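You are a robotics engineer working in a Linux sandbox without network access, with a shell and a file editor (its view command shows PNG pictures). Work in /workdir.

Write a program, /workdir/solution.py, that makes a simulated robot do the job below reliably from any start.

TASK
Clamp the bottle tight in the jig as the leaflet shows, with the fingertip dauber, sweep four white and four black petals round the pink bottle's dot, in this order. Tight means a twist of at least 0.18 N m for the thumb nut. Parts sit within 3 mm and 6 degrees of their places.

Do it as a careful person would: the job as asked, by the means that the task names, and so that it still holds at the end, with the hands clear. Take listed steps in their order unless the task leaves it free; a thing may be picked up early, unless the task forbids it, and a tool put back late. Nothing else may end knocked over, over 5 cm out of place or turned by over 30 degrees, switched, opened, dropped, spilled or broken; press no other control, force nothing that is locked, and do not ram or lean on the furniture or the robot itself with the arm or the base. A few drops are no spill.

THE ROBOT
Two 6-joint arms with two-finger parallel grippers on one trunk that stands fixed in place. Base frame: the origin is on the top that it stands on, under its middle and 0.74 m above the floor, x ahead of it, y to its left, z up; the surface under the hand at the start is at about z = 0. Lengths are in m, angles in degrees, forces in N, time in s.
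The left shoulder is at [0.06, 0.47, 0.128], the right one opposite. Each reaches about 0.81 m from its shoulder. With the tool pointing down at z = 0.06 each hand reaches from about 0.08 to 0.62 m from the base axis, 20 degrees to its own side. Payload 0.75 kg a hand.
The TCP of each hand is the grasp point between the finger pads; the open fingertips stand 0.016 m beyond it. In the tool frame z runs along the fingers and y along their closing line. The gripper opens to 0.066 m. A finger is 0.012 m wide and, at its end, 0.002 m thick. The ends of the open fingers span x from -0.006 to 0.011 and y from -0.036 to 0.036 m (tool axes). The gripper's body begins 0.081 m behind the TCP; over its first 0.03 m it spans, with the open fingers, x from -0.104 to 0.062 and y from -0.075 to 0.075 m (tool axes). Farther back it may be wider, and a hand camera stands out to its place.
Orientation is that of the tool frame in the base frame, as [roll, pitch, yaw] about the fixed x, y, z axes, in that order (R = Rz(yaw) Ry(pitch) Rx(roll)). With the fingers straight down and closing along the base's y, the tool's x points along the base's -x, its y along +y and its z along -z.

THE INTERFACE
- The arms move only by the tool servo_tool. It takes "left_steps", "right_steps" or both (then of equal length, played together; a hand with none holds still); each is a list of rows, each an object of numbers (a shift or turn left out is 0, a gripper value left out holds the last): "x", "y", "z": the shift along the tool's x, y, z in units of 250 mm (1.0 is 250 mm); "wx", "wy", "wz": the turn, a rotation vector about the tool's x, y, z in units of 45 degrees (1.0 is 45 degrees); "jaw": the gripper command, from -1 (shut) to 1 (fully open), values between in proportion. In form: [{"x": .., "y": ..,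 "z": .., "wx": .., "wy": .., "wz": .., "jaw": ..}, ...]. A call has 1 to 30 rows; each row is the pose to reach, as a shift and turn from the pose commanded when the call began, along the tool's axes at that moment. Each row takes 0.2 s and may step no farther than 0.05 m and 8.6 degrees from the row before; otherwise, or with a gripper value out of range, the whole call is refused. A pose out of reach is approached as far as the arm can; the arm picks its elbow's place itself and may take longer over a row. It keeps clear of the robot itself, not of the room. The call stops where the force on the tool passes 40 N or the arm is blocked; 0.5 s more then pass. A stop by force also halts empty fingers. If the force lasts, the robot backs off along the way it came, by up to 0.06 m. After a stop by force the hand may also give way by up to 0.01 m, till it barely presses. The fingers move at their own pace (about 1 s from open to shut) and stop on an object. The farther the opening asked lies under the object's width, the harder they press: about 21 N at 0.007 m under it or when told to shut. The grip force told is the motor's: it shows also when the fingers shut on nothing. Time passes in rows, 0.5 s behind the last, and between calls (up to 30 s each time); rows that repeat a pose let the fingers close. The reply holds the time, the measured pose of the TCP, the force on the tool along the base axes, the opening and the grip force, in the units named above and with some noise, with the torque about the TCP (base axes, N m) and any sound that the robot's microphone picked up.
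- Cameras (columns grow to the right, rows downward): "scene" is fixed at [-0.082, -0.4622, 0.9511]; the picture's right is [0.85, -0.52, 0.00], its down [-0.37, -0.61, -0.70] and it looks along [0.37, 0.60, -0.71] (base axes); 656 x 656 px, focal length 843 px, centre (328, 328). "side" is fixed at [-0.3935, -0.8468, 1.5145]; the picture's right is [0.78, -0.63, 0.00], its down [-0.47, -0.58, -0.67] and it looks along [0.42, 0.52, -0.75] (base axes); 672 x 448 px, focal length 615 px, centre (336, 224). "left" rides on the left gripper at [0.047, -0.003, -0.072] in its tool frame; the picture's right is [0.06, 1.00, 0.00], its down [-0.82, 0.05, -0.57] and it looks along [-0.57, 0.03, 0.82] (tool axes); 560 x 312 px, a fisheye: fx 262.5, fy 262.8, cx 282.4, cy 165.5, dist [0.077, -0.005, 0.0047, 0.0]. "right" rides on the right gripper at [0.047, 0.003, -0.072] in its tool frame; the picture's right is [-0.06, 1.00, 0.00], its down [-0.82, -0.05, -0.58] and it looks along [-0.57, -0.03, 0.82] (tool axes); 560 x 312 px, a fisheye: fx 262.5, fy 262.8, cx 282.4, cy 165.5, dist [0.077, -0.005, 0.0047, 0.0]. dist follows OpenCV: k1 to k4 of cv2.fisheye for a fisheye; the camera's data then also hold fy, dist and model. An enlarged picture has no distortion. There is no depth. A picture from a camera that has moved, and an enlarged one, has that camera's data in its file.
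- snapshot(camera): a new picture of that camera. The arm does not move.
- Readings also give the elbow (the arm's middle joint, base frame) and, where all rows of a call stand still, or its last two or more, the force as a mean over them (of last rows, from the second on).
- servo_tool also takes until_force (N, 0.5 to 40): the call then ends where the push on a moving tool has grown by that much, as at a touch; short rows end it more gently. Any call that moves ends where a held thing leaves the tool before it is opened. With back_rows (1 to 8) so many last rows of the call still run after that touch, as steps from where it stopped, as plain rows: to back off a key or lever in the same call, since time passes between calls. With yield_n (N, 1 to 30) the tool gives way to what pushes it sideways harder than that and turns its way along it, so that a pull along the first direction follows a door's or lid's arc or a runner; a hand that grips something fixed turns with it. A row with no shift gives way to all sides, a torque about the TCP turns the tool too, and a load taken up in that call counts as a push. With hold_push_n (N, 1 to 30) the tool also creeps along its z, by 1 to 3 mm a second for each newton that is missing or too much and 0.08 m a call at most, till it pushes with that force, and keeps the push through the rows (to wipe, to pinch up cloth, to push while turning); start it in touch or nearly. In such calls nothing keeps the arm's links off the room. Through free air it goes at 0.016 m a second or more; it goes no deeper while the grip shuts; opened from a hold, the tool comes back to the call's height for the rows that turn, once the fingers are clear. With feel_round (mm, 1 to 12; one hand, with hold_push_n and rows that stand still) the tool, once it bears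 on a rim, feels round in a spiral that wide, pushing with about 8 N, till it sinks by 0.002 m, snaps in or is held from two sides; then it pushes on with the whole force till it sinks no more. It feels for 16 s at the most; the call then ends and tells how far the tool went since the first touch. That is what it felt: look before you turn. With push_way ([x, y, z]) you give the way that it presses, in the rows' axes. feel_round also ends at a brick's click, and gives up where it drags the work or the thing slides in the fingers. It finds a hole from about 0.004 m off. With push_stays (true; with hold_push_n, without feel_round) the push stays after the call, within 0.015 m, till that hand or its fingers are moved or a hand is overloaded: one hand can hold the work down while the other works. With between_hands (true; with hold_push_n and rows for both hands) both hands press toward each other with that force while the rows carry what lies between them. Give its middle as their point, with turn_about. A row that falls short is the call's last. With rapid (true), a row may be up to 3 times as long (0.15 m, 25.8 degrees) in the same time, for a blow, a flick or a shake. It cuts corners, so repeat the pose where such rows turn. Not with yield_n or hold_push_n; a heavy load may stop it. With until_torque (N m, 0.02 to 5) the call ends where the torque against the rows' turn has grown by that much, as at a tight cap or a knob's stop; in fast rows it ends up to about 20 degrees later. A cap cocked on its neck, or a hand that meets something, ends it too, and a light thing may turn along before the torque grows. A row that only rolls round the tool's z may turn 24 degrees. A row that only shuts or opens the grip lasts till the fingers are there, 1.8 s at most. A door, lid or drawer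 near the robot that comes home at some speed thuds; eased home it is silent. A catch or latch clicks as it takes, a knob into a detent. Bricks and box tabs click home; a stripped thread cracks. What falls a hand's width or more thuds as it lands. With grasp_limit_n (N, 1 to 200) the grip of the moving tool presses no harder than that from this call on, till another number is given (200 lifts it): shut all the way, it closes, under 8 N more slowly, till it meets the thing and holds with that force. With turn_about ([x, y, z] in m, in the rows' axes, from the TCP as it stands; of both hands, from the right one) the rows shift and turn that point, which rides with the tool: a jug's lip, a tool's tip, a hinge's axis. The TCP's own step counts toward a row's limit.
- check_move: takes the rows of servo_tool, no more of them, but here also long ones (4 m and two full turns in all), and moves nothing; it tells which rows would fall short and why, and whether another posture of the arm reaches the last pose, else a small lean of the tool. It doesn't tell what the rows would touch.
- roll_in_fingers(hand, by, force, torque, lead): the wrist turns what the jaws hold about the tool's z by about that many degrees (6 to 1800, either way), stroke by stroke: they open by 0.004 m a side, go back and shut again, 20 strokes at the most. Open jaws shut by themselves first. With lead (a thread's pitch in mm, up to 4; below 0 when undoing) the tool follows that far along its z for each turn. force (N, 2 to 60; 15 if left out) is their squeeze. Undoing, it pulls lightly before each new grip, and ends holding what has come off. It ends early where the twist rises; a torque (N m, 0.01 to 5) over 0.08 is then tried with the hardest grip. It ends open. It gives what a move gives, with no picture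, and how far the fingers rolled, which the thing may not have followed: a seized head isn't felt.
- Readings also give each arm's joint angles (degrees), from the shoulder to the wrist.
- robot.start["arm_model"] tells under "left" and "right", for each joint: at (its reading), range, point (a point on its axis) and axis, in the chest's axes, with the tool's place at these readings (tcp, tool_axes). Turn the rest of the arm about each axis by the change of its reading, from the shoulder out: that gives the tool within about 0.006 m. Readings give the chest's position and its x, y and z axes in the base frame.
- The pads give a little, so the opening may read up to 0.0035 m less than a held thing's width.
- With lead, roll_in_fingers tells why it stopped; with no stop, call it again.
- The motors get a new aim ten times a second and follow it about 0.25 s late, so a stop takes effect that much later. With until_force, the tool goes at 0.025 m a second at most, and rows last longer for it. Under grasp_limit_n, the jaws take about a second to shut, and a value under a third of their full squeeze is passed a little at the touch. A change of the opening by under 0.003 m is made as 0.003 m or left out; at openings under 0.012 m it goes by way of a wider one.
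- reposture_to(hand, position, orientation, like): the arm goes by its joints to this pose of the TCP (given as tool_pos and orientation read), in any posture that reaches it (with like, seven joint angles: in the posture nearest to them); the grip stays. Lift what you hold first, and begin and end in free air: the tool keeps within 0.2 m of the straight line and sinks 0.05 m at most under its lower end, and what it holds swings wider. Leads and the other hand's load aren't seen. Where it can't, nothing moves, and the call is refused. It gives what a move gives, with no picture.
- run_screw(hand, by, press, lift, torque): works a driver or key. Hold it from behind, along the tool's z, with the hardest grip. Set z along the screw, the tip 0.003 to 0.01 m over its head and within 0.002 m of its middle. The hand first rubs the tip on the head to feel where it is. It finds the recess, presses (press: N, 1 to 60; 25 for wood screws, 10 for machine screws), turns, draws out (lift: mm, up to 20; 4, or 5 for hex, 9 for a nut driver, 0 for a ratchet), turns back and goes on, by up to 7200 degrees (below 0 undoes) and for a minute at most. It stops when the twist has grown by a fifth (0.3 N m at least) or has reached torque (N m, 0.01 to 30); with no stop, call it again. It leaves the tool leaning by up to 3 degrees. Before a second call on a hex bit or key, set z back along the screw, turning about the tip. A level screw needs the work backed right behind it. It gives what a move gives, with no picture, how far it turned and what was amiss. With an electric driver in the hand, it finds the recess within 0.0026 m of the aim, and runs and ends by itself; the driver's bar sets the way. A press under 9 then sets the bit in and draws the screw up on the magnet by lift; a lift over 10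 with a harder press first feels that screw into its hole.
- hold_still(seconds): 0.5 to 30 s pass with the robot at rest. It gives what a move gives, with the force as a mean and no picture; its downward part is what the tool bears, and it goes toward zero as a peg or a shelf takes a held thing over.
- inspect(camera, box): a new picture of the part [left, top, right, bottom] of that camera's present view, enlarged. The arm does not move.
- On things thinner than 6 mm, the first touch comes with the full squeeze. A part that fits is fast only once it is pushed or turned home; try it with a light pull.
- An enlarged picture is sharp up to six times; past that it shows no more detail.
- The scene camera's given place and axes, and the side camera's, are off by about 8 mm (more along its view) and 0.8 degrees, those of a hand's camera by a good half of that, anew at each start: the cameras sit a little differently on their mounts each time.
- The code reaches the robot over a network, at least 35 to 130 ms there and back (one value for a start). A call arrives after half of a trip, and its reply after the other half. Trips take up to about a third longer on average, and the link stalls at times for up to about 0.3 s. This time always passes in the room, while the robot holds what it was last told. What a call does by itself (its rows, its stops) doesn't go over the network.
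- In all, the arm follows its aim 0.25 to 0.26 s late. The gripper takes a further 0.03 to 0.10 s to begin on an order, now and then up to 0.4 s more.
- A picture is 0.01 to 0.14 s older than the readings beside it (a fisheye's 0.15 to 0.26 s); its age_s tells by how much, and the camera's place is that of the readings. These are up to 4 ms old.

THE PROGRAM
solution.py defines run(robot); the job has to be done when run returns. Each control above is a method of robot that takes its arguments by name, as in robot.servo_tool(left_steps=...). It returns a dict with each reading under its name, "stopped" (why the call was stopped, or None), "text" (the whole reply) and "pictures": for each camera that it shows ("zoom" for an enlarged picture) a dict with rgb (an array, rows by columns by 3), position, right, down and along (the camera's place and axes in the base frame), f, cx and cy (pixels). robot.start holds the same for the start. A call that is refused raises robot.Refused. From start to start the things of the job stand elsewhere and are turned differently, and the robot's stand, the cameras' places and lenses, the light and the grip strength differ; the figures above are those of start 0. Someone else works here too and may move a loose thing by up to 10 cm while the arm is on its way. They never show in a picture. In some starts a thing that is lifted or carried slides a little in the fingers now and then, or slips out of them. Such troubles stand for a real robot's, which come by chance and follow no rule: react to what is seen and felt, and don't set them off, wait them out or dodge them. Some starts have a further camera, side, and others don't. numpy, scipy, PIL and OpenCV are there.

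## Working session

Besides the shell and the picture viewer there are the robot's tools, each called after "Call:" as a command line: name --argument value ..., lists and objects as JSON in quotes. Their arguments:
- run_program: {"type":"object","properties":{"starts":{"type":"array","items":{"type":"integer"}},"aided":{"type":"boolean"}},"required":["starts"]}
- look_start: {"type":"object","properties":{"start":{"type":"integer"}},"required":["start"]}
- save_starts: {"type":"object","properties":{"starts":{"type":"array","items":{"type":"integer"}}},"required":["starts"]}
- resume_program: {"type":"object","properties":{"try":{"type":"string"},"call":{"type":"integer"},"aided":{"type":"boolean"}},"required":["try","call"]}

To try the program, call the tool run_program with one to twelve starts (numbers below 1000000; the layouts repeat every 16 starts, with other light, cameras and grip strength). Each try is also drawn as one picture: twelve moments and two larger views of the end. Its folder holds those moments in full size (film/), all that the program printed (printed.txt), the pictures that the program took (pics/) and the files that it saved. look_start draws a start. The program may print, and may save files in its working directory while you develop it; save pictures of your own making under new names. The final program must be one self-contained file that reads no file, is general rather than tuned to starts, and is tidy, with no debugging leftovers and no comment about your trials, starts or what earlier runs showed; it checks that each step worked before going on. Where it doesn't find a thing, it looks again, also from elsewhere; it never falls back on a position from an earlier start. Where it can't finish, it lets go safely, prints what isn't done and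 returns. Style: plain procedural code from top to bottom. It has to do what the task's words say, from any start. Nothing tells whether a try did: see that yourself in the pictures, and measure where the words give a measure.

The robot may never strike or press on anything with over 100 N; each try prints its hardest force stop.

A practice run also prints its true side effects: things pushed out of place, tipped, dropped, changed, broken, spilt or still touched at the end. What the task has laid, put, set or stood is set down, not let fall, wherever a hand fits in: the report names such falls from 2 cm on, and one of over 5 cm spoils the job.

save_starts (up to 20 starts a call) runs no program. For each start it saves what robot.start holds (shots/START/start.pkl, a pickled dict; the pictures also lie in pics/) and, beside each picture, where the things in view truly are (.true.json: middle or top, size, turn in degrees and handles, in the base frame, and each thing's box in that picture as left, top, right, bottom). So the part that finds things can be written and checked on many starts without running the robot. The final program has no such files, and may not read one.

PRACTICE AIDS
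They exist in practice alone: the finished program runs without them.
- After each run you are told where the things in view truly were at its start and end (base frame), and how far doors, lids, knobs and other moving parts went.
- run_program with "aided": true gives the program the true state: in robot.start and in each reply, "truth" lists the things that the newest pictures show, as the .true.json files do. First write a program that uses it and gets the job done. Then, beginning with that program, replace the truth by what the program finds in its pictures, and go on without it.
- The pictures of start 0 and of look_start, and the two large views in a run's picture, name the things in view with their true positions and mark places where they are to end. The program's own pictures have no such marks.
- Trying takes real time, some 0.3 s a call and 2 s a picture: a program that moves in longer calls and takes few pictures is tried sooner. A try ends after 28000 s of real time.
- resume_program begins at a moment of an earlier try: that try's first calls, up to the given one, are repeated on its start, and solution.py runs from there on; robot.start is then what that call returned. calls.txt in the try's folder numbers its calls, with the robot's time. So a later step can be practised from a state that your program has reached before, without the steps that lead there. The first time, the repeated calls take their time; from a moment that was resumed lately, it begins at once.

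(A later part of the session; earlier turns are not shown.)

View /tmp/a.png

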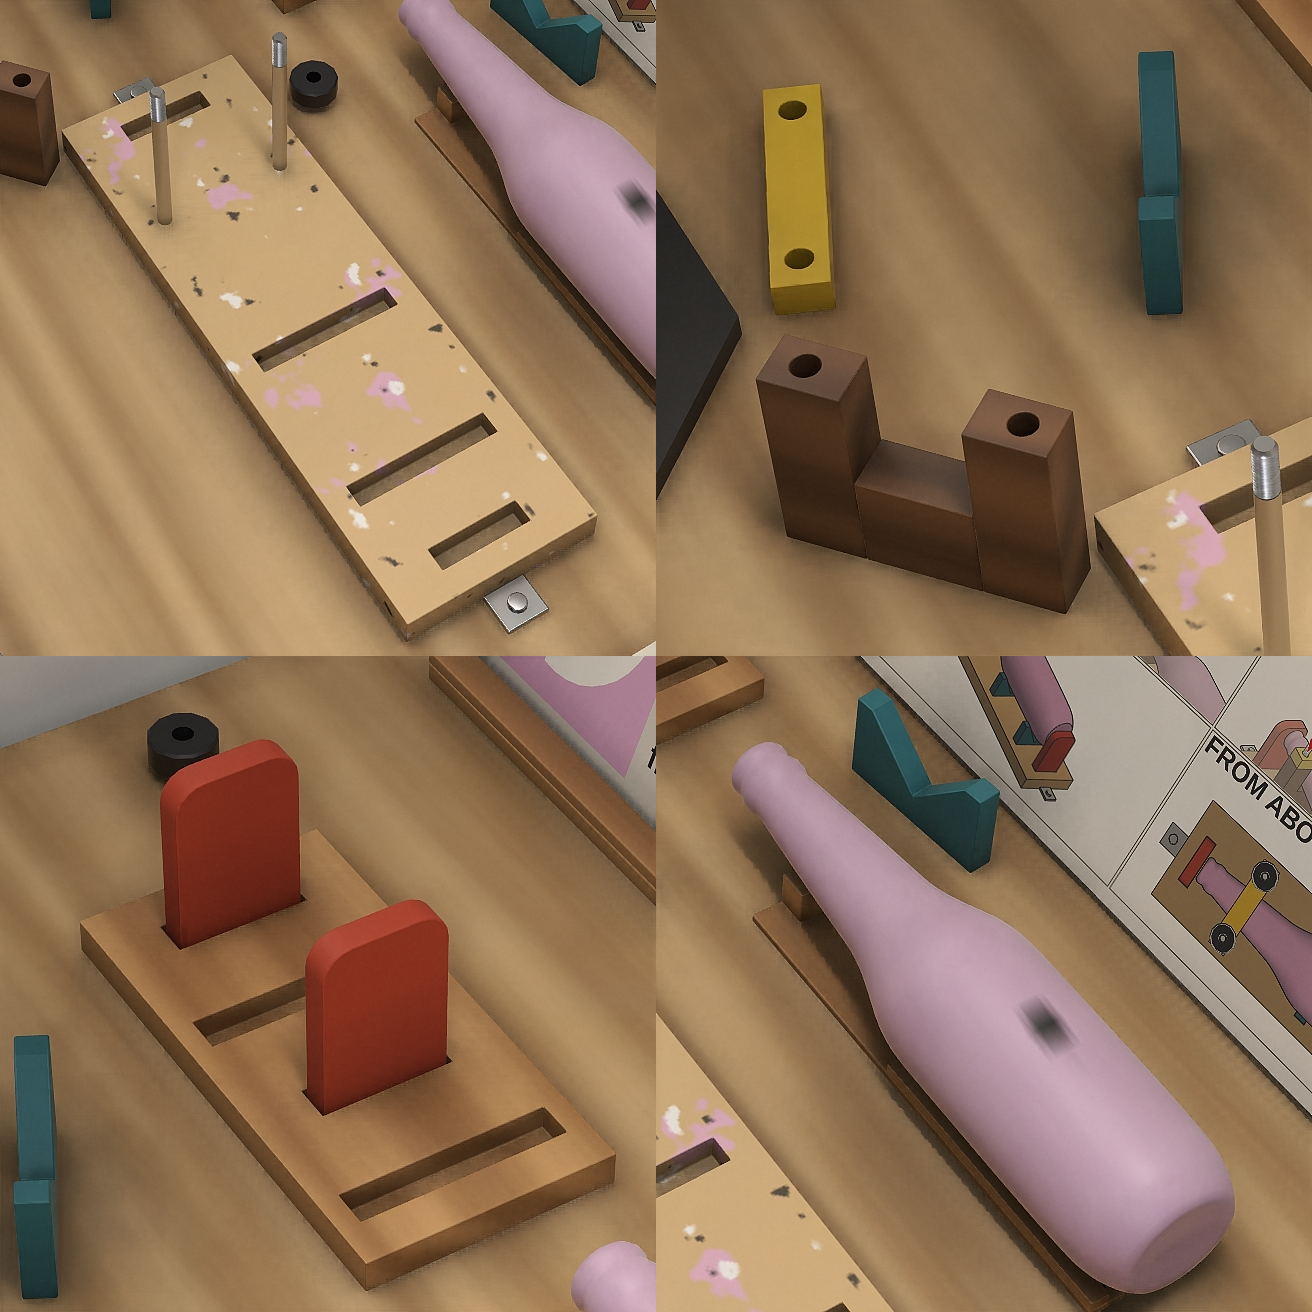

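View /tmp/b.png

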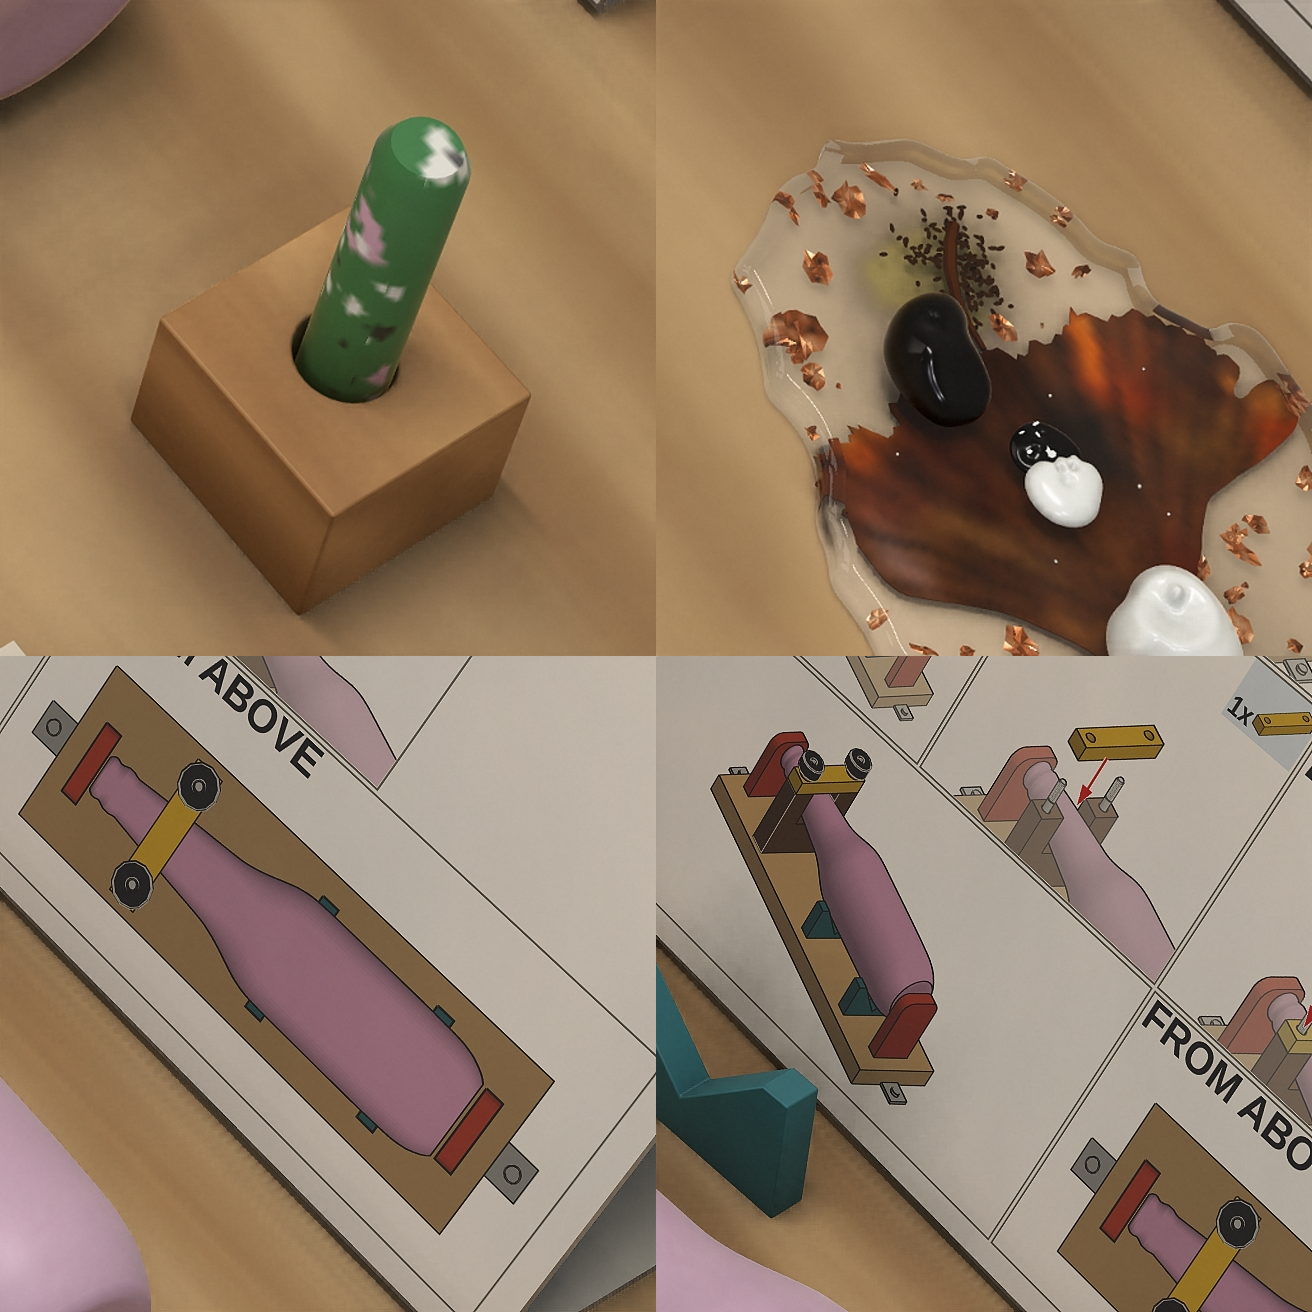

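View /tmp/c.png

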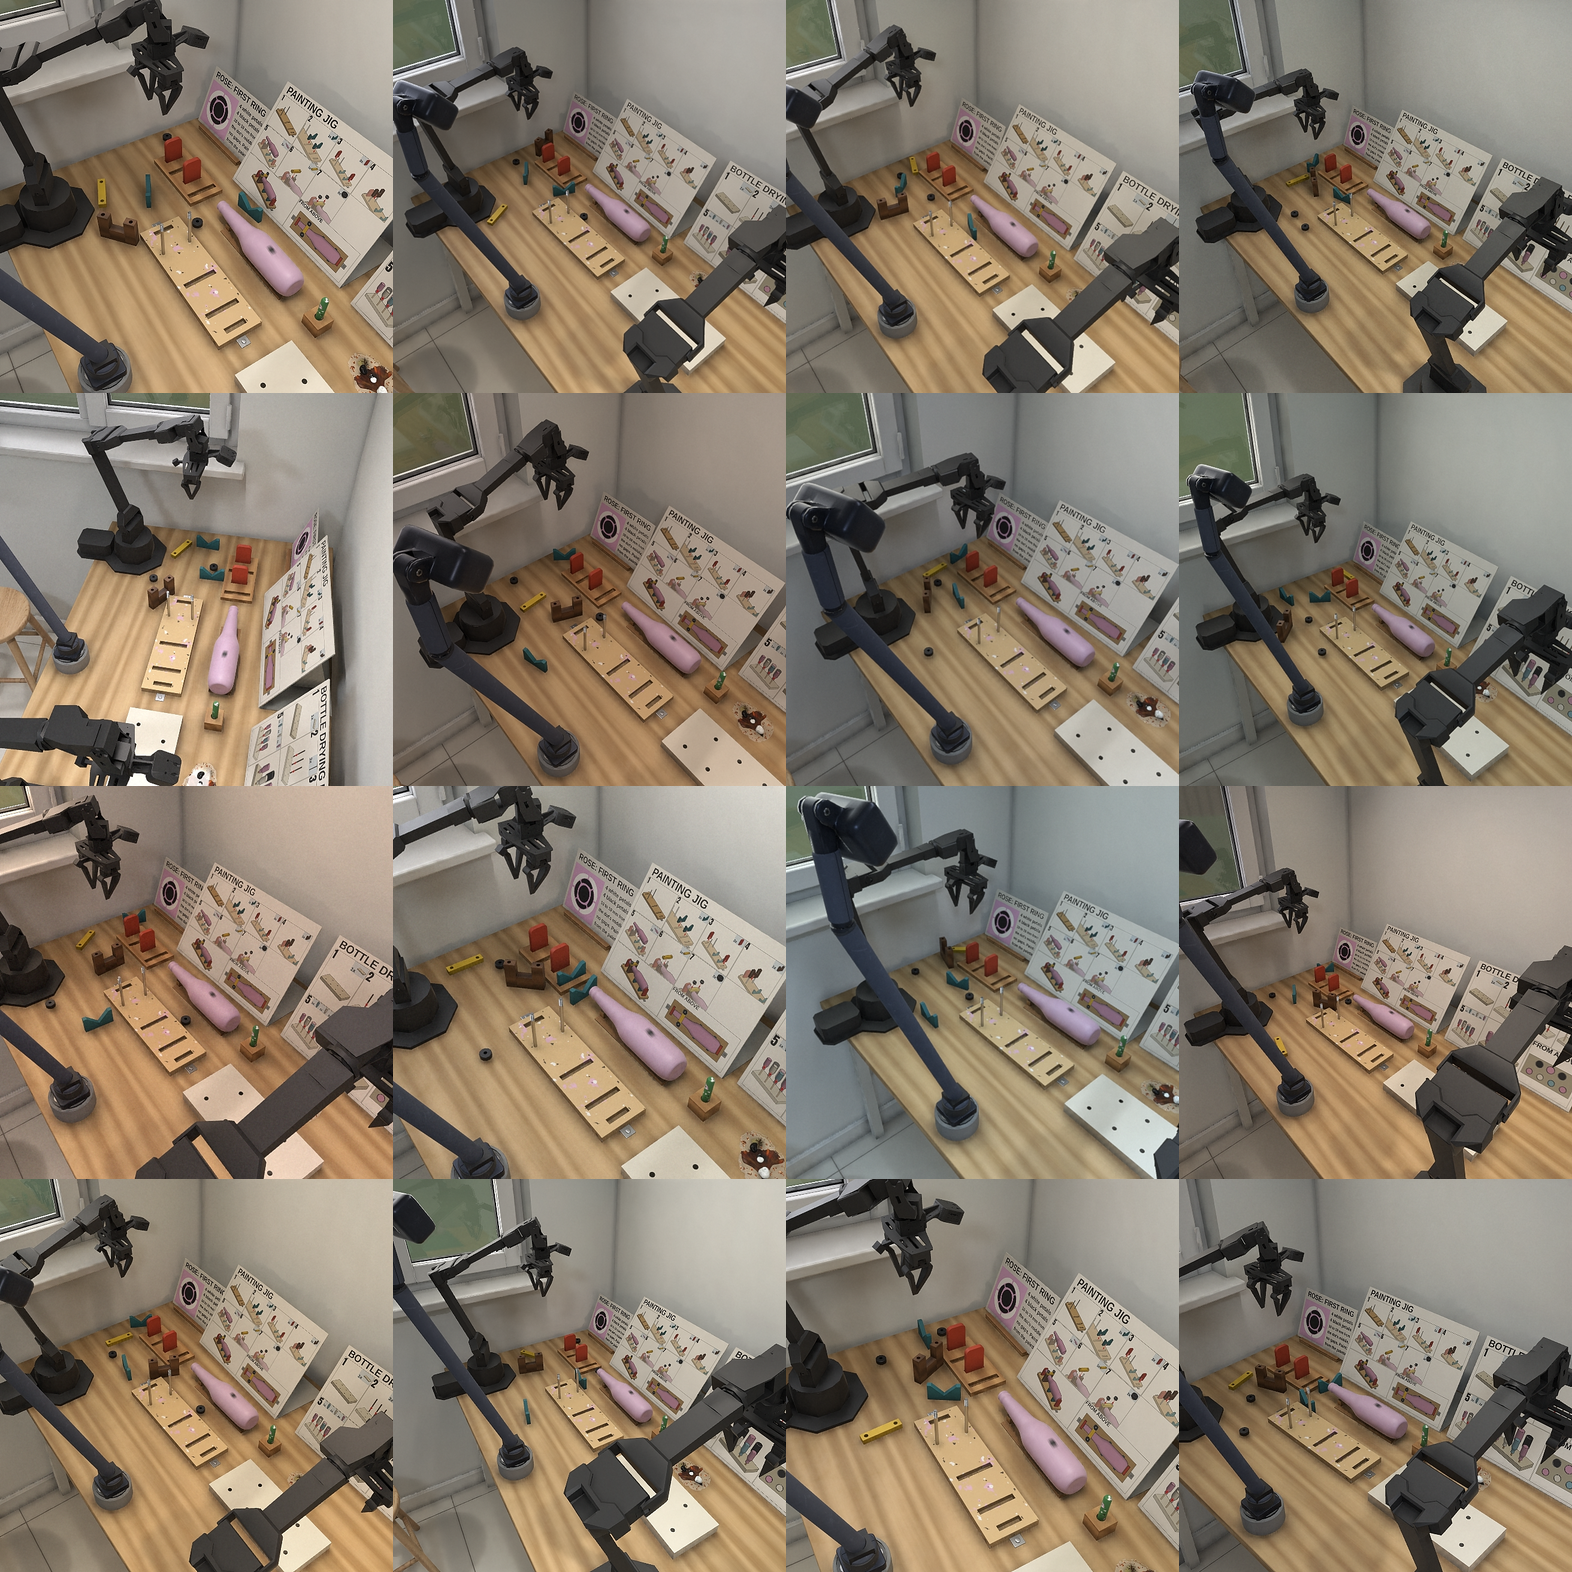

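```bash
cd /workdir; cat > /tmp/l.py <<'E'
import json,glob,pickle,numpy as np
for s in range(16):
    T={}
    for f in glob.glob(f'shots/{s}/pics/*.true.json'):
        for t in json.load(open(f))['things']:
            T[(t['name'],tuple(t['centre']))]=t
    st=pickle.load(open(f'shots/{s}/start.pkl','rb'))
    print('---',s,list(st['pictures']),st['left_tool_pos'],st['right_tool_pos'],st['pictures']['scene']['position'],st['pictures']['scene']['f'],st['pictures']['scene']['rgb'].shape, st['pictures']['left']['f'], st['arm_model']['left']['point'][0])
    print('; '.join(f"{k[0].split()[-1]} {t['centre'][0]:.3f},{t['centre'][1]:.3f},{t['centre'][2]:.3f} y{t['yaw']:.0f}" for k,t in sorted(T.items())))
print({k[0]:t['size'] for k,t in T.items()})
E
python3 /tmp/l.py
```

```text
--- 0 ['scene', 'right', 'left', 'side'] [0.3139, 0.3269, 0.3494] [0.3007, -0.4701, 0.325] [-0.082  -0.4622  0.9511] 842.7 (656, 656, 3) 262.5 [0.06, 0.47, -0.048]
saddle 0.304,0.399,0.023 y152; saddle 0.499,0.213,0.023 y6; bar 0.203,0.471,0.007 y158; rack 0.280,-0.285,0.014 y-90; leaflet 0.624,-0.335,0.133 y-90; stop 0.430,0.385,0.043 y-90; stop 0.430,0.485,0.043 y-90; dauber 0.432,-0.125,0.050 y-90; rest 0.177,0.310,0.037 y-140; bottle 0.430,0.100,0.040 y0; palette 0.445,-0.273,0.008 y82; nut 0.361,0.246,0.009 y-58; nut 0.463,0.581,0.009 y-14
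--- 1 ['scene', 'right', 'left', 'side'] [0.3441, 0.4859, 0.2667] [0.3006, -0.4702, 0.3251] [-0.3192 -0.6997  1.109 ] 768.1 (656, 656, 3) 262.5 [0.06, 0.47, -0.048]
saddle 0.310,0.461,0.023 y-38; saddle 0.369,0.304,0.023 y68; bar 0.126,0.354,0.007 y116; rack 0.280,-0.285,0.014 y-90; leaflet 0.624,-0.335,0.133 y-90; stop 0.430,0.385,0.043 y-90; stop 0.430,0.485,0.043 y-90; dauber 0.432,-0.125,0.050 y-90; rest 0.462,0.560,0.037 y-70; bottle 0.430,0.100,0.040 y0; palette 0.461,-0.279,0.008 y85; nut 0.326,0.555,0.009 y-57; nut 0.347,0.161,0.009 y160
--- 2 ['scene', 'right', 'left', 'side'] [0.3408, 0.4686, 0.3442] [0.3006, -0.4705, 0.3251] [-0.2884 -0.7495  1.0931] 812.7 (656, 656, 3) 262.5 [0.06, 0.47, -0.048]
saddle 0.284,0.468,0.023 y129; saddle 0.357,0.154,0.023 y157; bar 0.388,0.556,0.007 y-24; rack 0.280,-0.285,0.014 y-90; leaflet 0.624,-0.335,0.133 y-90; stop 0.430,0.385,0.043 y-90; stop 0.430,0.485,0.043 y-90; dauber 0.432,-0.125,0.050 y-90; rest 0.202,0.376,0.037 y78; bottle 0.430,0.100,0.040 y0; palette 0.442,-0.254,0.008 y99; nut 0.318,0.530,0.009 y-18; nut 0.339,0.364,0.009 y77
--- 3 ['scene', 'right', 'left', 'side'] [0.3131, 0.4181, 0.2667] [0.3008, -0.4695, 0.3249] [-0.4312 -0.7661  1.0823] 754.3 (656, 656, 3) 262.5 [0.06, 0.47, -0.048]
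saddle 0.354,0.310,0.023 y-164; saddle 0.395,0.562,0.023 y116; bar 0.291,0.521,0.007 y86; rack 0.280,-0.285,0.014 y-90; leaflet 0.624,-0.335,0.133 y-90; stop 0.430,0.385,0.043 y-90; stop 0.430,0.485,0.043 y-90; dauber 0.432,-0.125,0.050 y-90; rest 0.314,0.436,0.037 y-29; bottle 0.430,0.100,0.040 y0; palette 0.420,-0.230,0.008 y93; nut 0.157,0.269,0.009 y-81; nut 0.168,0.352,0.009 y146
--- 4 ['scene', 'right', 'left', 'side'] [0.2771, 0.4167, 0.3378] [0.3008, -0.4701, 0.3252] [ 0.5079 -0.8484  1.2519] 901.2 (656, 656, 3) 262.5 [0.06, 0.47, -0.048]
saddle 0.300,0.547,0.023 y85; saddle 0.339,0.398,0.023 y-89; bar 0.213,0.516,0.007 y153; rack 0.280,-0.285,0.014 y-90; leaflet 0.624,-0.335,0.133 y-90; stop 0.430,0.385,0.043 y-90; stop 0.430,0.485,0.043 y-90; dauber 0.432,-0.125,0.050 y-90; rest 0.199,0.275,0.037 y-33; bottle 0.430,0.100,0.040 y0; palette 0.426,-0.295,0.008 y81; nut 0.153,0.356,0.009 y-85; nut 0.337,0.442,0.009 y-75
--- 5 ['scene', 'right', 'left', 'side'] [0.3499, 0.4823, 0.3369] [0.3007, -0.4696, 0.3249] [-0.2227 -0.3911  1.0328] 720.4 (656, 656, 3) 262.5 [0.06, 0.47, -0.048]
saddle 0.105,0.258,0.023 y15; saddle 0.440,0.570,0.023 y-126; bar 0.232,0.460,0.007 y-83; rack 0.280,-0.285,0.014 y-90; leaflet 0.624,-0.335,0.133 y-90; stop 0.430,0.385,0.043 y-90; stop 0.430,0.485,0.043 y-90; dauber 0.432,-0.125,0.050 y-90; rest 0.283,0.346,0.037 y71; bottle 0.430,0.100,0.040 y0; palette 0.442,-0.235,0.008 y77; nut 0.234,0.580,0.009 y-96; nut 0.358,0.274,0.009 y-19
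--- 6 ['scene', 'right', 'left', 'side'] [0.3596, 0.3884, 0.2664] [0.3007, -0.4706, 0.3252] [-0.26   -0.4475  0.9812] 726.1 (656, 656, 3) 262.5 [0.06, 0.47, -0.048]
saddle 0.305,0.396,0.023 y165; saddle 0.435,0.574,0.023 y-80; bar 0.325,0.564,0.007 y-82; rack 0.280,-0.285,0.014 y-90; leaflet 0.624,-0.335,0.133 y-90; stop 0.430,0.385,0.043 y-90; stop 0.430,0.485,0.043 y-90; dauber 0.432,-0.125,0.050 y-90; leaflet 0.626,0.130,0.133 y-88; rest 0.223,0.450,0.037 y-35; bottle 0.430,0.100,0.040 y0; palette 0.456,-0.229,0.008 y98; nut 0.109,0.269,0.009 y45; nut 0.295,0.502,0.009 y156
--- 7 ['scene', 'right', 'left', 'side'] [0.3263, 0.4767, 0.2668] [0.3007, -0.4698, 0.3251] [-0.4048 -0.8453  1.0287] 775.9 (656, 656, 3) 262.5 [0.06, 0.47, -0.048]
saddle 0.219,0.518,0.023 y6; saddle 0.320,0.441,0.023 y58; bar 0.502,0.534,0.007 y-178; rack 0.280,-0.285,0.014 y-90; leaflet 0.624,-0.335,0.133 y-90; stop 0.430,0.385,0.043 y-90; stop 0.430,0.485,0.043 y-90; dauber 0.432,-0.125,0.050 y-90; rest 0.122,0.347,0.037 y133; bottle 0.430,0.100,0.040 y0; palette 0.462,-0.232,0.008 y90; nut 0.167,0.181,0.009 y65; nut 0.220,0.357,0.009 y-105
--- 8 ['scene', 'right', 'left', 'side'] [0.2766, 0.3137, 0.3213] [0.3008, -0.4704, 0.3249] [-0.104  -0.6261  0.8958] 747.6 (656, 656, 3) 262.5 [0.06, 0.47, -0.048]
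saddle 0.156,0.187,0.023 y-94; saddle 0.477,0.555,0.023 y-106; bar 0.290,0.554,0.007 y-53; rack 0.280,-0.285,0.014 y-90; leaflet 0.624,-0.335,0.133 y-90; stop 0.430,0.385,0.043 y-90; stop 0.430,0.485,0.043 y-90; dauber 0.432,-0.125,0.050 y-90; leaflet 0.609,0.132,0.133 y-89; rest 0.292,0.385,0.037 y-86; bottle 0.430,0.100,0.040 y0; palette 0.429,-0.293,0.008 y75; nut 0.078,0.330,0.009 y-169; nut 0.351,0.058,0.009 y-117
--- 9 ['scene', 'right', 'left', 'side'] [0.3455, 0.3659, 0.3168] [0.3006, -0.4698, 0.3252] [-0.1116 -0.4834  0.9307] 901.2 (656, 656, 3) 262.5 [0.06, 0.47, -0.048]
saddle 0.424,0.276,0.023 y97; saddle 0.430,0.335,0.027 y-90; bar 0.242,0.548,0.007 y87; rack 0.280,-0.285,0.014 y-90; leaflet 0.624,-0.335,0.133 y-90; stop 0.430,0.385,0.043 y-90; stop 0.430,0.485,0.043 y-90; dauber 0.432,-0.125,0.050 y-90; leaflet 0.607,0.113,0.133 y-90; rest 0.331,0.392,0.037 y45; bottle 0.430,0.100,0.040 y0; palette 0.437,-0.267,0.008 y56; nut 0.142,0.250,0.009 y7; nut 0.314,0.491,0.009 y43
--- 10 ['scene', 'right', 'left', 'side'] [0.3669, 0.436, 0.2662] [0.3007, -0.4706, 0.3247] [-0.3274 -0.4976  0.8446] 714.7 (656, 656, 3) 262.5 [0.06, 0.47, -0.048]
saddle 0.146,0.332,0.023 y-2; saddle 0.312,0.414,0.023 y21; bar 0.455,0.570,0.007 y-131; rack 0.280,-0.285,0.014 y-90; leaflet 0.624,-0.335,0.133 y-90; stop 0.430,0.385,0.043 y-90; stop 0.430,0.485,0.043 y-90; dauber 0.432,-0.125,0.050 y-90; leaflet 0.610,0.108,0.133 y-93; rest 0.370,0.556,0.037 y-18; bottle 0.430,0.100,0.040 y0; palette 0.433,-0.262,0.008 y104; nut 0.243,0.563,0.009 y66; nut 0.300,0.337,0.009 y48
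--- 11 ['scene', 'right', 'left', 'side'] [0.3311, 0.4799, 0.2963] [0.3007, -0.4698, 0.3251] [-0.2737 -0.5874  0.7783] 542.4 (656, 656, 3) 262.5 [0.06, 0.47, -0.048]
saddle 0.276,0.453,0.023 y148; saddle 0.509,0.554,0.023 y-126; bar 0.080,0.225,0.007 y-15; rack 0.280,-0.285,0.014 y-90; leaflet 0.624,-0.335,0.133 y-90; stop 0.430,0.385,0.043 y-90; stop 0.430,0.485,0.043 y-90; dauber 0.432,-0.125,0.050 y-90; rest 0.330,0.314,0.037 y25; bottle 0.430,0.100,0.040 y0; palette 0.447,-0.266,0.008 y112; nut 0.212,0.525,0.009 y169; nut 0.418,0.275,0.009 y76
--- 12 ['scene', 'right', 'left', 'side'] [0.3215, 0.4872, 0.3205] [0.3009, -0.4699, 0.3252] [-0.256  -0.7285  1.157 ] 849.6 (656, 656, 3) 262.5 [0.06, 0.47, -0.048]
saddle 0.259,0.381,0.023 y-17; saddle 0.423,0.564,0.023 y-116; bar 0.316,0.535,0.007 y-94; rack 0.280,-0.285,0.014 y-90; leaflet 0.624,-0.335,0.133 y-90; stop 0.430,0.385,0.043 y-90; stop 0.430,0.485,0.043 y-90; dauber 0.432,-0.125,0.050 y-90; rest 0.351,0.299,0.037 y-112; bottle 0.430,0.100,0.040 y0; palette 0.424,-0.280,0.008 y89; nut 0.258,0.476,0.009 y143; nut 0.354,0.102,0.009 y-43
--- 13 ['scene', 'right', 'left', 'side'] [0.2662, 0.3689, 0.3601] [0.3005, -0.4698, 0.3252] [-0.1778 -0.7145  0.8166] 606.2 (656, 656, 3) 262.5 [0.06, 0.47, -0.048]
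saddle 0.110,0.187,0.023 y165; saddle 0.357,0.260,0.023 y-4; bar 0.270,0.537,0.007 y31; rack 0.280,-0.285,0.014 y-90; leaflet 0.624,-0.335,0.133 y-90; stop 0.430,0.385,0.043 y-90; stop 0.430,0.485,0.043 y-90; dauber 0.432,-0.125,0.050 y-90; rest 0.228,0.434,0.037 y-103; bottle 0.430,0.100,0.040 y0; palette 0.417,-0.270,0.008 y94; nut 0.453,0.289,0.009 y67; nut 0.494,0.538,0.009 y-174
--- 14 ['scene', 'right', 'left', 'side'] [0.2547, 0.3323, 0.359] [0.3007, -0.4693, 0.3253] [-0.0592 -0.5079  0.9177] 888.6 (656, 656, 3) 262.5 [0.06, 0.47, -0.048]
saddle 0.321,0.336,0.023 y-122; saddle 0.374,0.563,0.023 y175; bar 0.147,0.301,0.007 y-86; rack 0.280,-0.285,0.014 y-90; leaflet 0.624,-0.335,0.133 y-90; stop 0.430,0.385,0.043 y-90; stop 0.430,0.485,0.043 y-90; dauber 0.432,-0.125,0.050 y-90; rest 0.329,0.439,0.037 y-63; bottle 0.430,0.100,0.040 y0; palette 0.425,-0.259,0.008 y97; nut 0.235,0.531,0.009 y-94; nut 0.426,0.565,0.009 y-12
--- 15 ['scene', 'right', 'left', 'side'] [0.2905, 0.3015, 0.3453] [0.3006, -0.4701, 0.3253] [-0.4276 -0.8035  1.0003] 901.2 (656, 656, 3) 262.5 [0.06, 0.47, -0.048]
saddle 0.345,0.256,0.023 y168; saddle 0.457,0.280,0.023 y78; bar 0.282,0.515,0.007 y-75; rack 0.280,-0.285,0.014 y-90; leaflet 0.624,-0.335,0.133 y-90; stop 0.430,0.385,0.043 y-90; stop 0.430,0.485,0.043 y-90; dauber 0.432,-0.125,0.050 y-90; rest 0.331,0.415,0.037 y21; bottle 0.430,0.100,0.040 y0; palette 0.451,-0.260,0.008 y92; nut 0.142,0.289,0.009 y105; nut 0.246,0.407,0.009 y159
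{'bottle saddle': [0.012, 0.08, 0.046], 'end stop': [0.012, 0.05, 0.078], 'neck rest': [0.02, 0.096, 0.074], 'clamp bar': [0.02, 0.096, 0.014], 'pink bottle': [0.071, 0.071, 0.29], 'thumb nut': [0.028, 0.028, 0.017], 'fingertip dauber': [0.016, 0.016, 0.092], 'drying rack': [0.3, 0.14, 0.028], 'resin palette': [0.117, 0.086, 0.016], 'drying rack leaflet': [0.42, 0.193, 0.265]}
```

```bash
cd /workdir; cat > solution.py <<'E'
import numpy as np, pickle
from scipy.spatial.transform import Rotation as Ro
LOG=[]
def pose(r,h): return np.array(r[h+'_tool_pos']), Ro.from_euler('xyz',r[h+'_orientation'],degrees=True).as_matrix()
def down(yaw,pitch=0,roll=0): return Ro.from_euler('z',yaw,degrees=True).as_matrix()@Ro.from_euler('y',pitch,degrees=True).as_matrix()@Ro.from_euler('x',roll,degrees=True).as_matrix()@np.diag([-1.,1,-1])
def run(robot):
    st={'r':robot.start}
    def go(h,p,R,hold=2,**kw):
        p0,R0=pose(st['r'],h)
        d=R0.T@(np.array(p)-p0); w=Ro.from_matrix(R0.T@R).as_rotvec(degrees=True)
        n=int(max(1,np.ceil(np.linalg.norm(d)/0.03),np.ceil(np.linalg.norm(w)/7)))
        rows=[dict(zip(['x','y','z','wx','wy','wz'],map(float,list(d/0.25*min(1,k/n))+list(w/45*min(1,k/n))))) for k in range(1,n+1+hold)]
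        r=robot.servo_tool(**{h+'_steps':rows},**kw); st['r']=r
        p1,R1=pose(r,h)
        print('t',r['t'],'err mm',np.round((p1-p)*1000,1),'deg',np.round(Ro.from_matrix(R1@R.T).as_rotvec(degrees=True),2),r[h+'_force'],r['stopped'],list(r.get('pictures',{})))
        return r
    def snap(c):
        s=robot.snapshot(camera=c)
        LOG.append(dict(r={k:v for k,v in st['r'].items() if k!='pictures'},pic=s['pictures'][c],s={k:v for k,v in s.items() if k!='pictures'}))
    r=go('left',[0.27,0.25,0.25],down(0))
    print(r['text'])
    for i in range(4): go('left',[0.27,0.25,0.25],down(0))
    snap('left')
    print(LOG[-1]['s'])
    for p,y in [([0.24,0.1,0.2],0),([0.27,0.05,0.12],0),([0.27,0.2,0.2],0),([0.27,0.15,0.2],-80),([0.27,0.1,0.2],60),([0.27,0.38,0.2],0),([0.40,0.43,0.16],0),([0.40,0.15,0.16],0)]:
        for i in range(3): go('left',p,down(y))
        snap('left')
    # small steps
    p,R=pose(st['r'],'left')
    for ax in 'xyz':
      for sg in (1,-1):
        for i in range(8):
            r=robot.servo_tool(left_steps=[{ax:sg*0.004}]*2); st['r']=r
            p1,R1=pose(r,'left'); print(ax,sg,np.round((p1-p)*1000,1),r['left_orientation'],r['left_joint angles'],r['left_force'])
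    for p,y in [([0.40,-0.3,0.2],0),([0.42,-0.26,0.1],0),([0.40,-0.14,0.17],0),([0.27,-0.0,0.2],0),([0.27,0.08,0.2],80)]:
        for i in range(3): go('right',p,down(y))
        snap('right')
    pickle.dump(LOG,open('log.pkl','wb'))
E
```

```text
(no output)
```

Call:
run_program --starts '[0]'

```text
start 0: the program ran to its end; ended at 117 s after 106 calls; force stops 0; side effects: none; picture: runs/003_start0/film.png
truly, at the start (base frame, m): bottle saddle middle [0.499, 0.213, 0.023], turned 6.0 degrees; end stop middle [0.43, 0.485, 0.043], turned -90.0 degrees; bottle saddle middle [0.304, 0.399, 0.023], turned 152.0 degrees; end stop middle [0.43, 0.385, 0.043], turned -90.0 degrees; neck rest middle [0.177, 0.31, 0.037], turned -140.0 degrees; clamp bar middle [0.203, 0.471, 0.007], turned 158.0 degrees; pink bottle middle [0.43, 0.1, 0.04], turned 0.0 degrees; thumb nut middle [0.361, 0.246, 0.009], turned -58.0 degrees; thumb nut middle [0.463, 0.581, 0.009], turned -14.0 degrees; fingertip dauber middle [0.432, -0.125, 0.05], turned -90.0 degrees; drying rack middle [0.28, -0.285, 0.014], turned -90.0 degrees; resin palette middle [0.445, -0.273, 0.008], turned 82.0 degrees; drying rack leaflet middle [0.624, -0.335, 0.133], turned -90.0 degrees
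truly, at the end (base frame, m): bottle saddle middle [0.499, 0.213, 0.023], turned 6.0 degrees; end stop middle [0.43, 0.485, 0.043], turned -90.0 degrees; bottle saddle middle [0.304, 0.399, 0.023], turned 152.0 degrees; end stop middle [0.43, 0.385, 0.043], turned -90.0 degrees; neck rest middle [0.177, 0.31, 0.037], turned -140.0 degrees; clamp bar middle [0.203, 0.471, 0.007], turned 158.0 degrees; pink bottle middle [0.43, 0.1, 0.04], turned 0.0 degrees; thumb nut middle [0.361, 0.246, 0.009], turned -58.0 degrees; thumb nut middle [0.463, 0.581, 0.009], turned -14.0 degrees; fingertip dauber middle [0.432, -0.125, 0.05], turned -90.0 degrees; jig leaflet middle [0.629, 0.128, 0.133], turned -89.0 degrees; drying rack middle [0.28, -0.285, 0.014], turned -90.0 degrees; resin palette middle [0.445, -0.273, 0.008], turned 82.0 degrees
9, 0.0, 73.1, 0.2, 84.6, 43.1] [-0.4, 2.1, 2.6]
z 1 [ 1.7  1.  -1.5] [-179.6, 0.2, -179.8] [42.9, 21.9, 0.0, 73.1, 0.2, 84.6, 43.1] [-1.3, 0.7, 3.1]
z 1 [ 1.7  0.8 -3.1] [-179.5, 0.2, -179.8] [42.9, 21.9, 0.0, 73.4, 0.2, 84.2, 43.1] [1.6, -1.4, 3.2]
z 1 [ 1.7  0.7 -3.6] [-179.5, 0.2, -179.8] [42.9, 22.0, 0.0, 73.5, 0.2, 84.1, 43.1] [1.4, -1.4, 4.3]
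z 1 [ 1.9  0.5 -4.7] [-179.6, 0.2, -179.8] [42.9, 22.1, 0.0, 73.5, 0.2, 84.1, 43.1] [-1.7, 0.9, 2.1]
z -1 [ 1.9  0.5 -4.9] [-179.6, 0.2, -179.7] [42.9, 22.1, 0.0, 73.5, 0.2, 84.1, 43.1] [0.3, 0.4, 1.7]
z -1 [ 1.9  0.5 -5. ] [-179.6, 0.1, -179.7] [42.9, 22.1, 0.0, 73.5, 0.2, 84.1, 43.1] [-4.9, 5.9, -1.5]
z -1 [ 1.9  0.4 -5. ] [-179.6, 0.1, -179.8] [42.9, 22.1, 0.0, 73.5, 0.2, 84.1, 43.1] [-3.6, 6.1, -1.5]
z -1 [ 1.8  0.4 -5. ] [-179.6, 0.1, -179.8] [42.9, 22.1, 0.0, 73.5, 0.2, 84.1, 43.1] [-2.1, 2.1, 0.3]
z -1 [ 1.   1.1 -5.1] [-179.8, -0.1, -179.8] [42.9, 22.1, 0.0, 73.5, 0.2, 84.4, 43.1] [-4.1, 4.6, -2.4]
z -1 [ 0.7  1.4 -4.9] [-179.9, -0.2, -179.8] [42.9, 22.1, 0.0, 73.4, 0.2, 84.6, 43.1] [-5.2, 5.5, -3.4]
z -1 [ 0.5  1.7 -4.4] [-180.0, -0.3, -179.8] [42.9, 22.1, 0.0, 73.4, 0.2, 84.7, 43.1] [-5.2, 5.2, -2.8]
z -1 [ 0.3  1.9 -4. ] [179.9, -0.3, -179.8] [42.9, 22.1, 0.0, 73.3, 0.2, 84.9, 43.1] [-4.3, 3.7, -3.9]
t 98.0 err mm [-1.1 -4.  -2.8] deg [-0.7  0.6  0.1] [-7.2, -3.9, -2.5] None []
t 99.2 err mm [ 0.1 -1.3 -1. ] deg [-0.3  0.1  0.2] [-5.6, -3.6, -2.6] None []
t 100.3 err mm [-1.1  2.2 -0.4] deg [-0.2  0.  -0.3] [-4.9, -4.1, -3.5] None []
t 102.2 err mm [6.5 3.3 7.5] deg [ 0.6  -1.   -0.29] [0.7, 0.1, 3.7] None []
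t 103.4 err mm [-0.9  0.8 -1.5] deg [-0.1  0.1  0.2] [3.7, 2.6, 3.1] None []
t 104.5 err mm [-0.6  0.1 -1.9] deg [-0.1  0.1  0.3] [-0.1, 0.9, 0.6] None []
t 106.6 err mm [-1.8 -2.  -0.4] deg [-0.3  0.1  0.1] [-8.1, -7.7, -4.5] None []
t 107.8 err mm [-0.7 -0.8 -0.8] deg [ 0.   0.2 -0.1] [-8.3, -7.7, -3.1] None []
t 109.0 err mm [0.5 0.6 0.1] deg [ 0.2  0.1 -0.2] [-9.0, -7.6, -3.6] None []
t 111.5 err mm [-0.6 -0.8 -1.6] deg [-0.2 -0.3  0.1] [-6.5, -14.5, -6.5] None []
t 112.7 err mm [ 0.2  1.  -0.5] deg [-0.2 -0.3  0.1] [-6.2, -14.9, -7.2] None []
t 113.8 err mm [ 1.2  0.1 -0.5] deg [-0.2  0.1 -0.2] [-4.5, -10.6, -4.9] None []
t 115.5 err mm [  0.8 -51.5  -0.7] deg [ 1.40e-01  2.00e-02 -5.05e+01] [-4.4, -9.0, -3.7] None []
t 116.3 err mm [  1.2 -50.3  -9.9] deg [ -0.72  -0.13 -49.7 ] [5.0, 11.9, 2.4] None []
t 117.1 err mm [ -0.2 -50.1   0.1] deg [  0.31  -0.08 -46.6 ] [-3.4, -7.1, -1.9] None []
```

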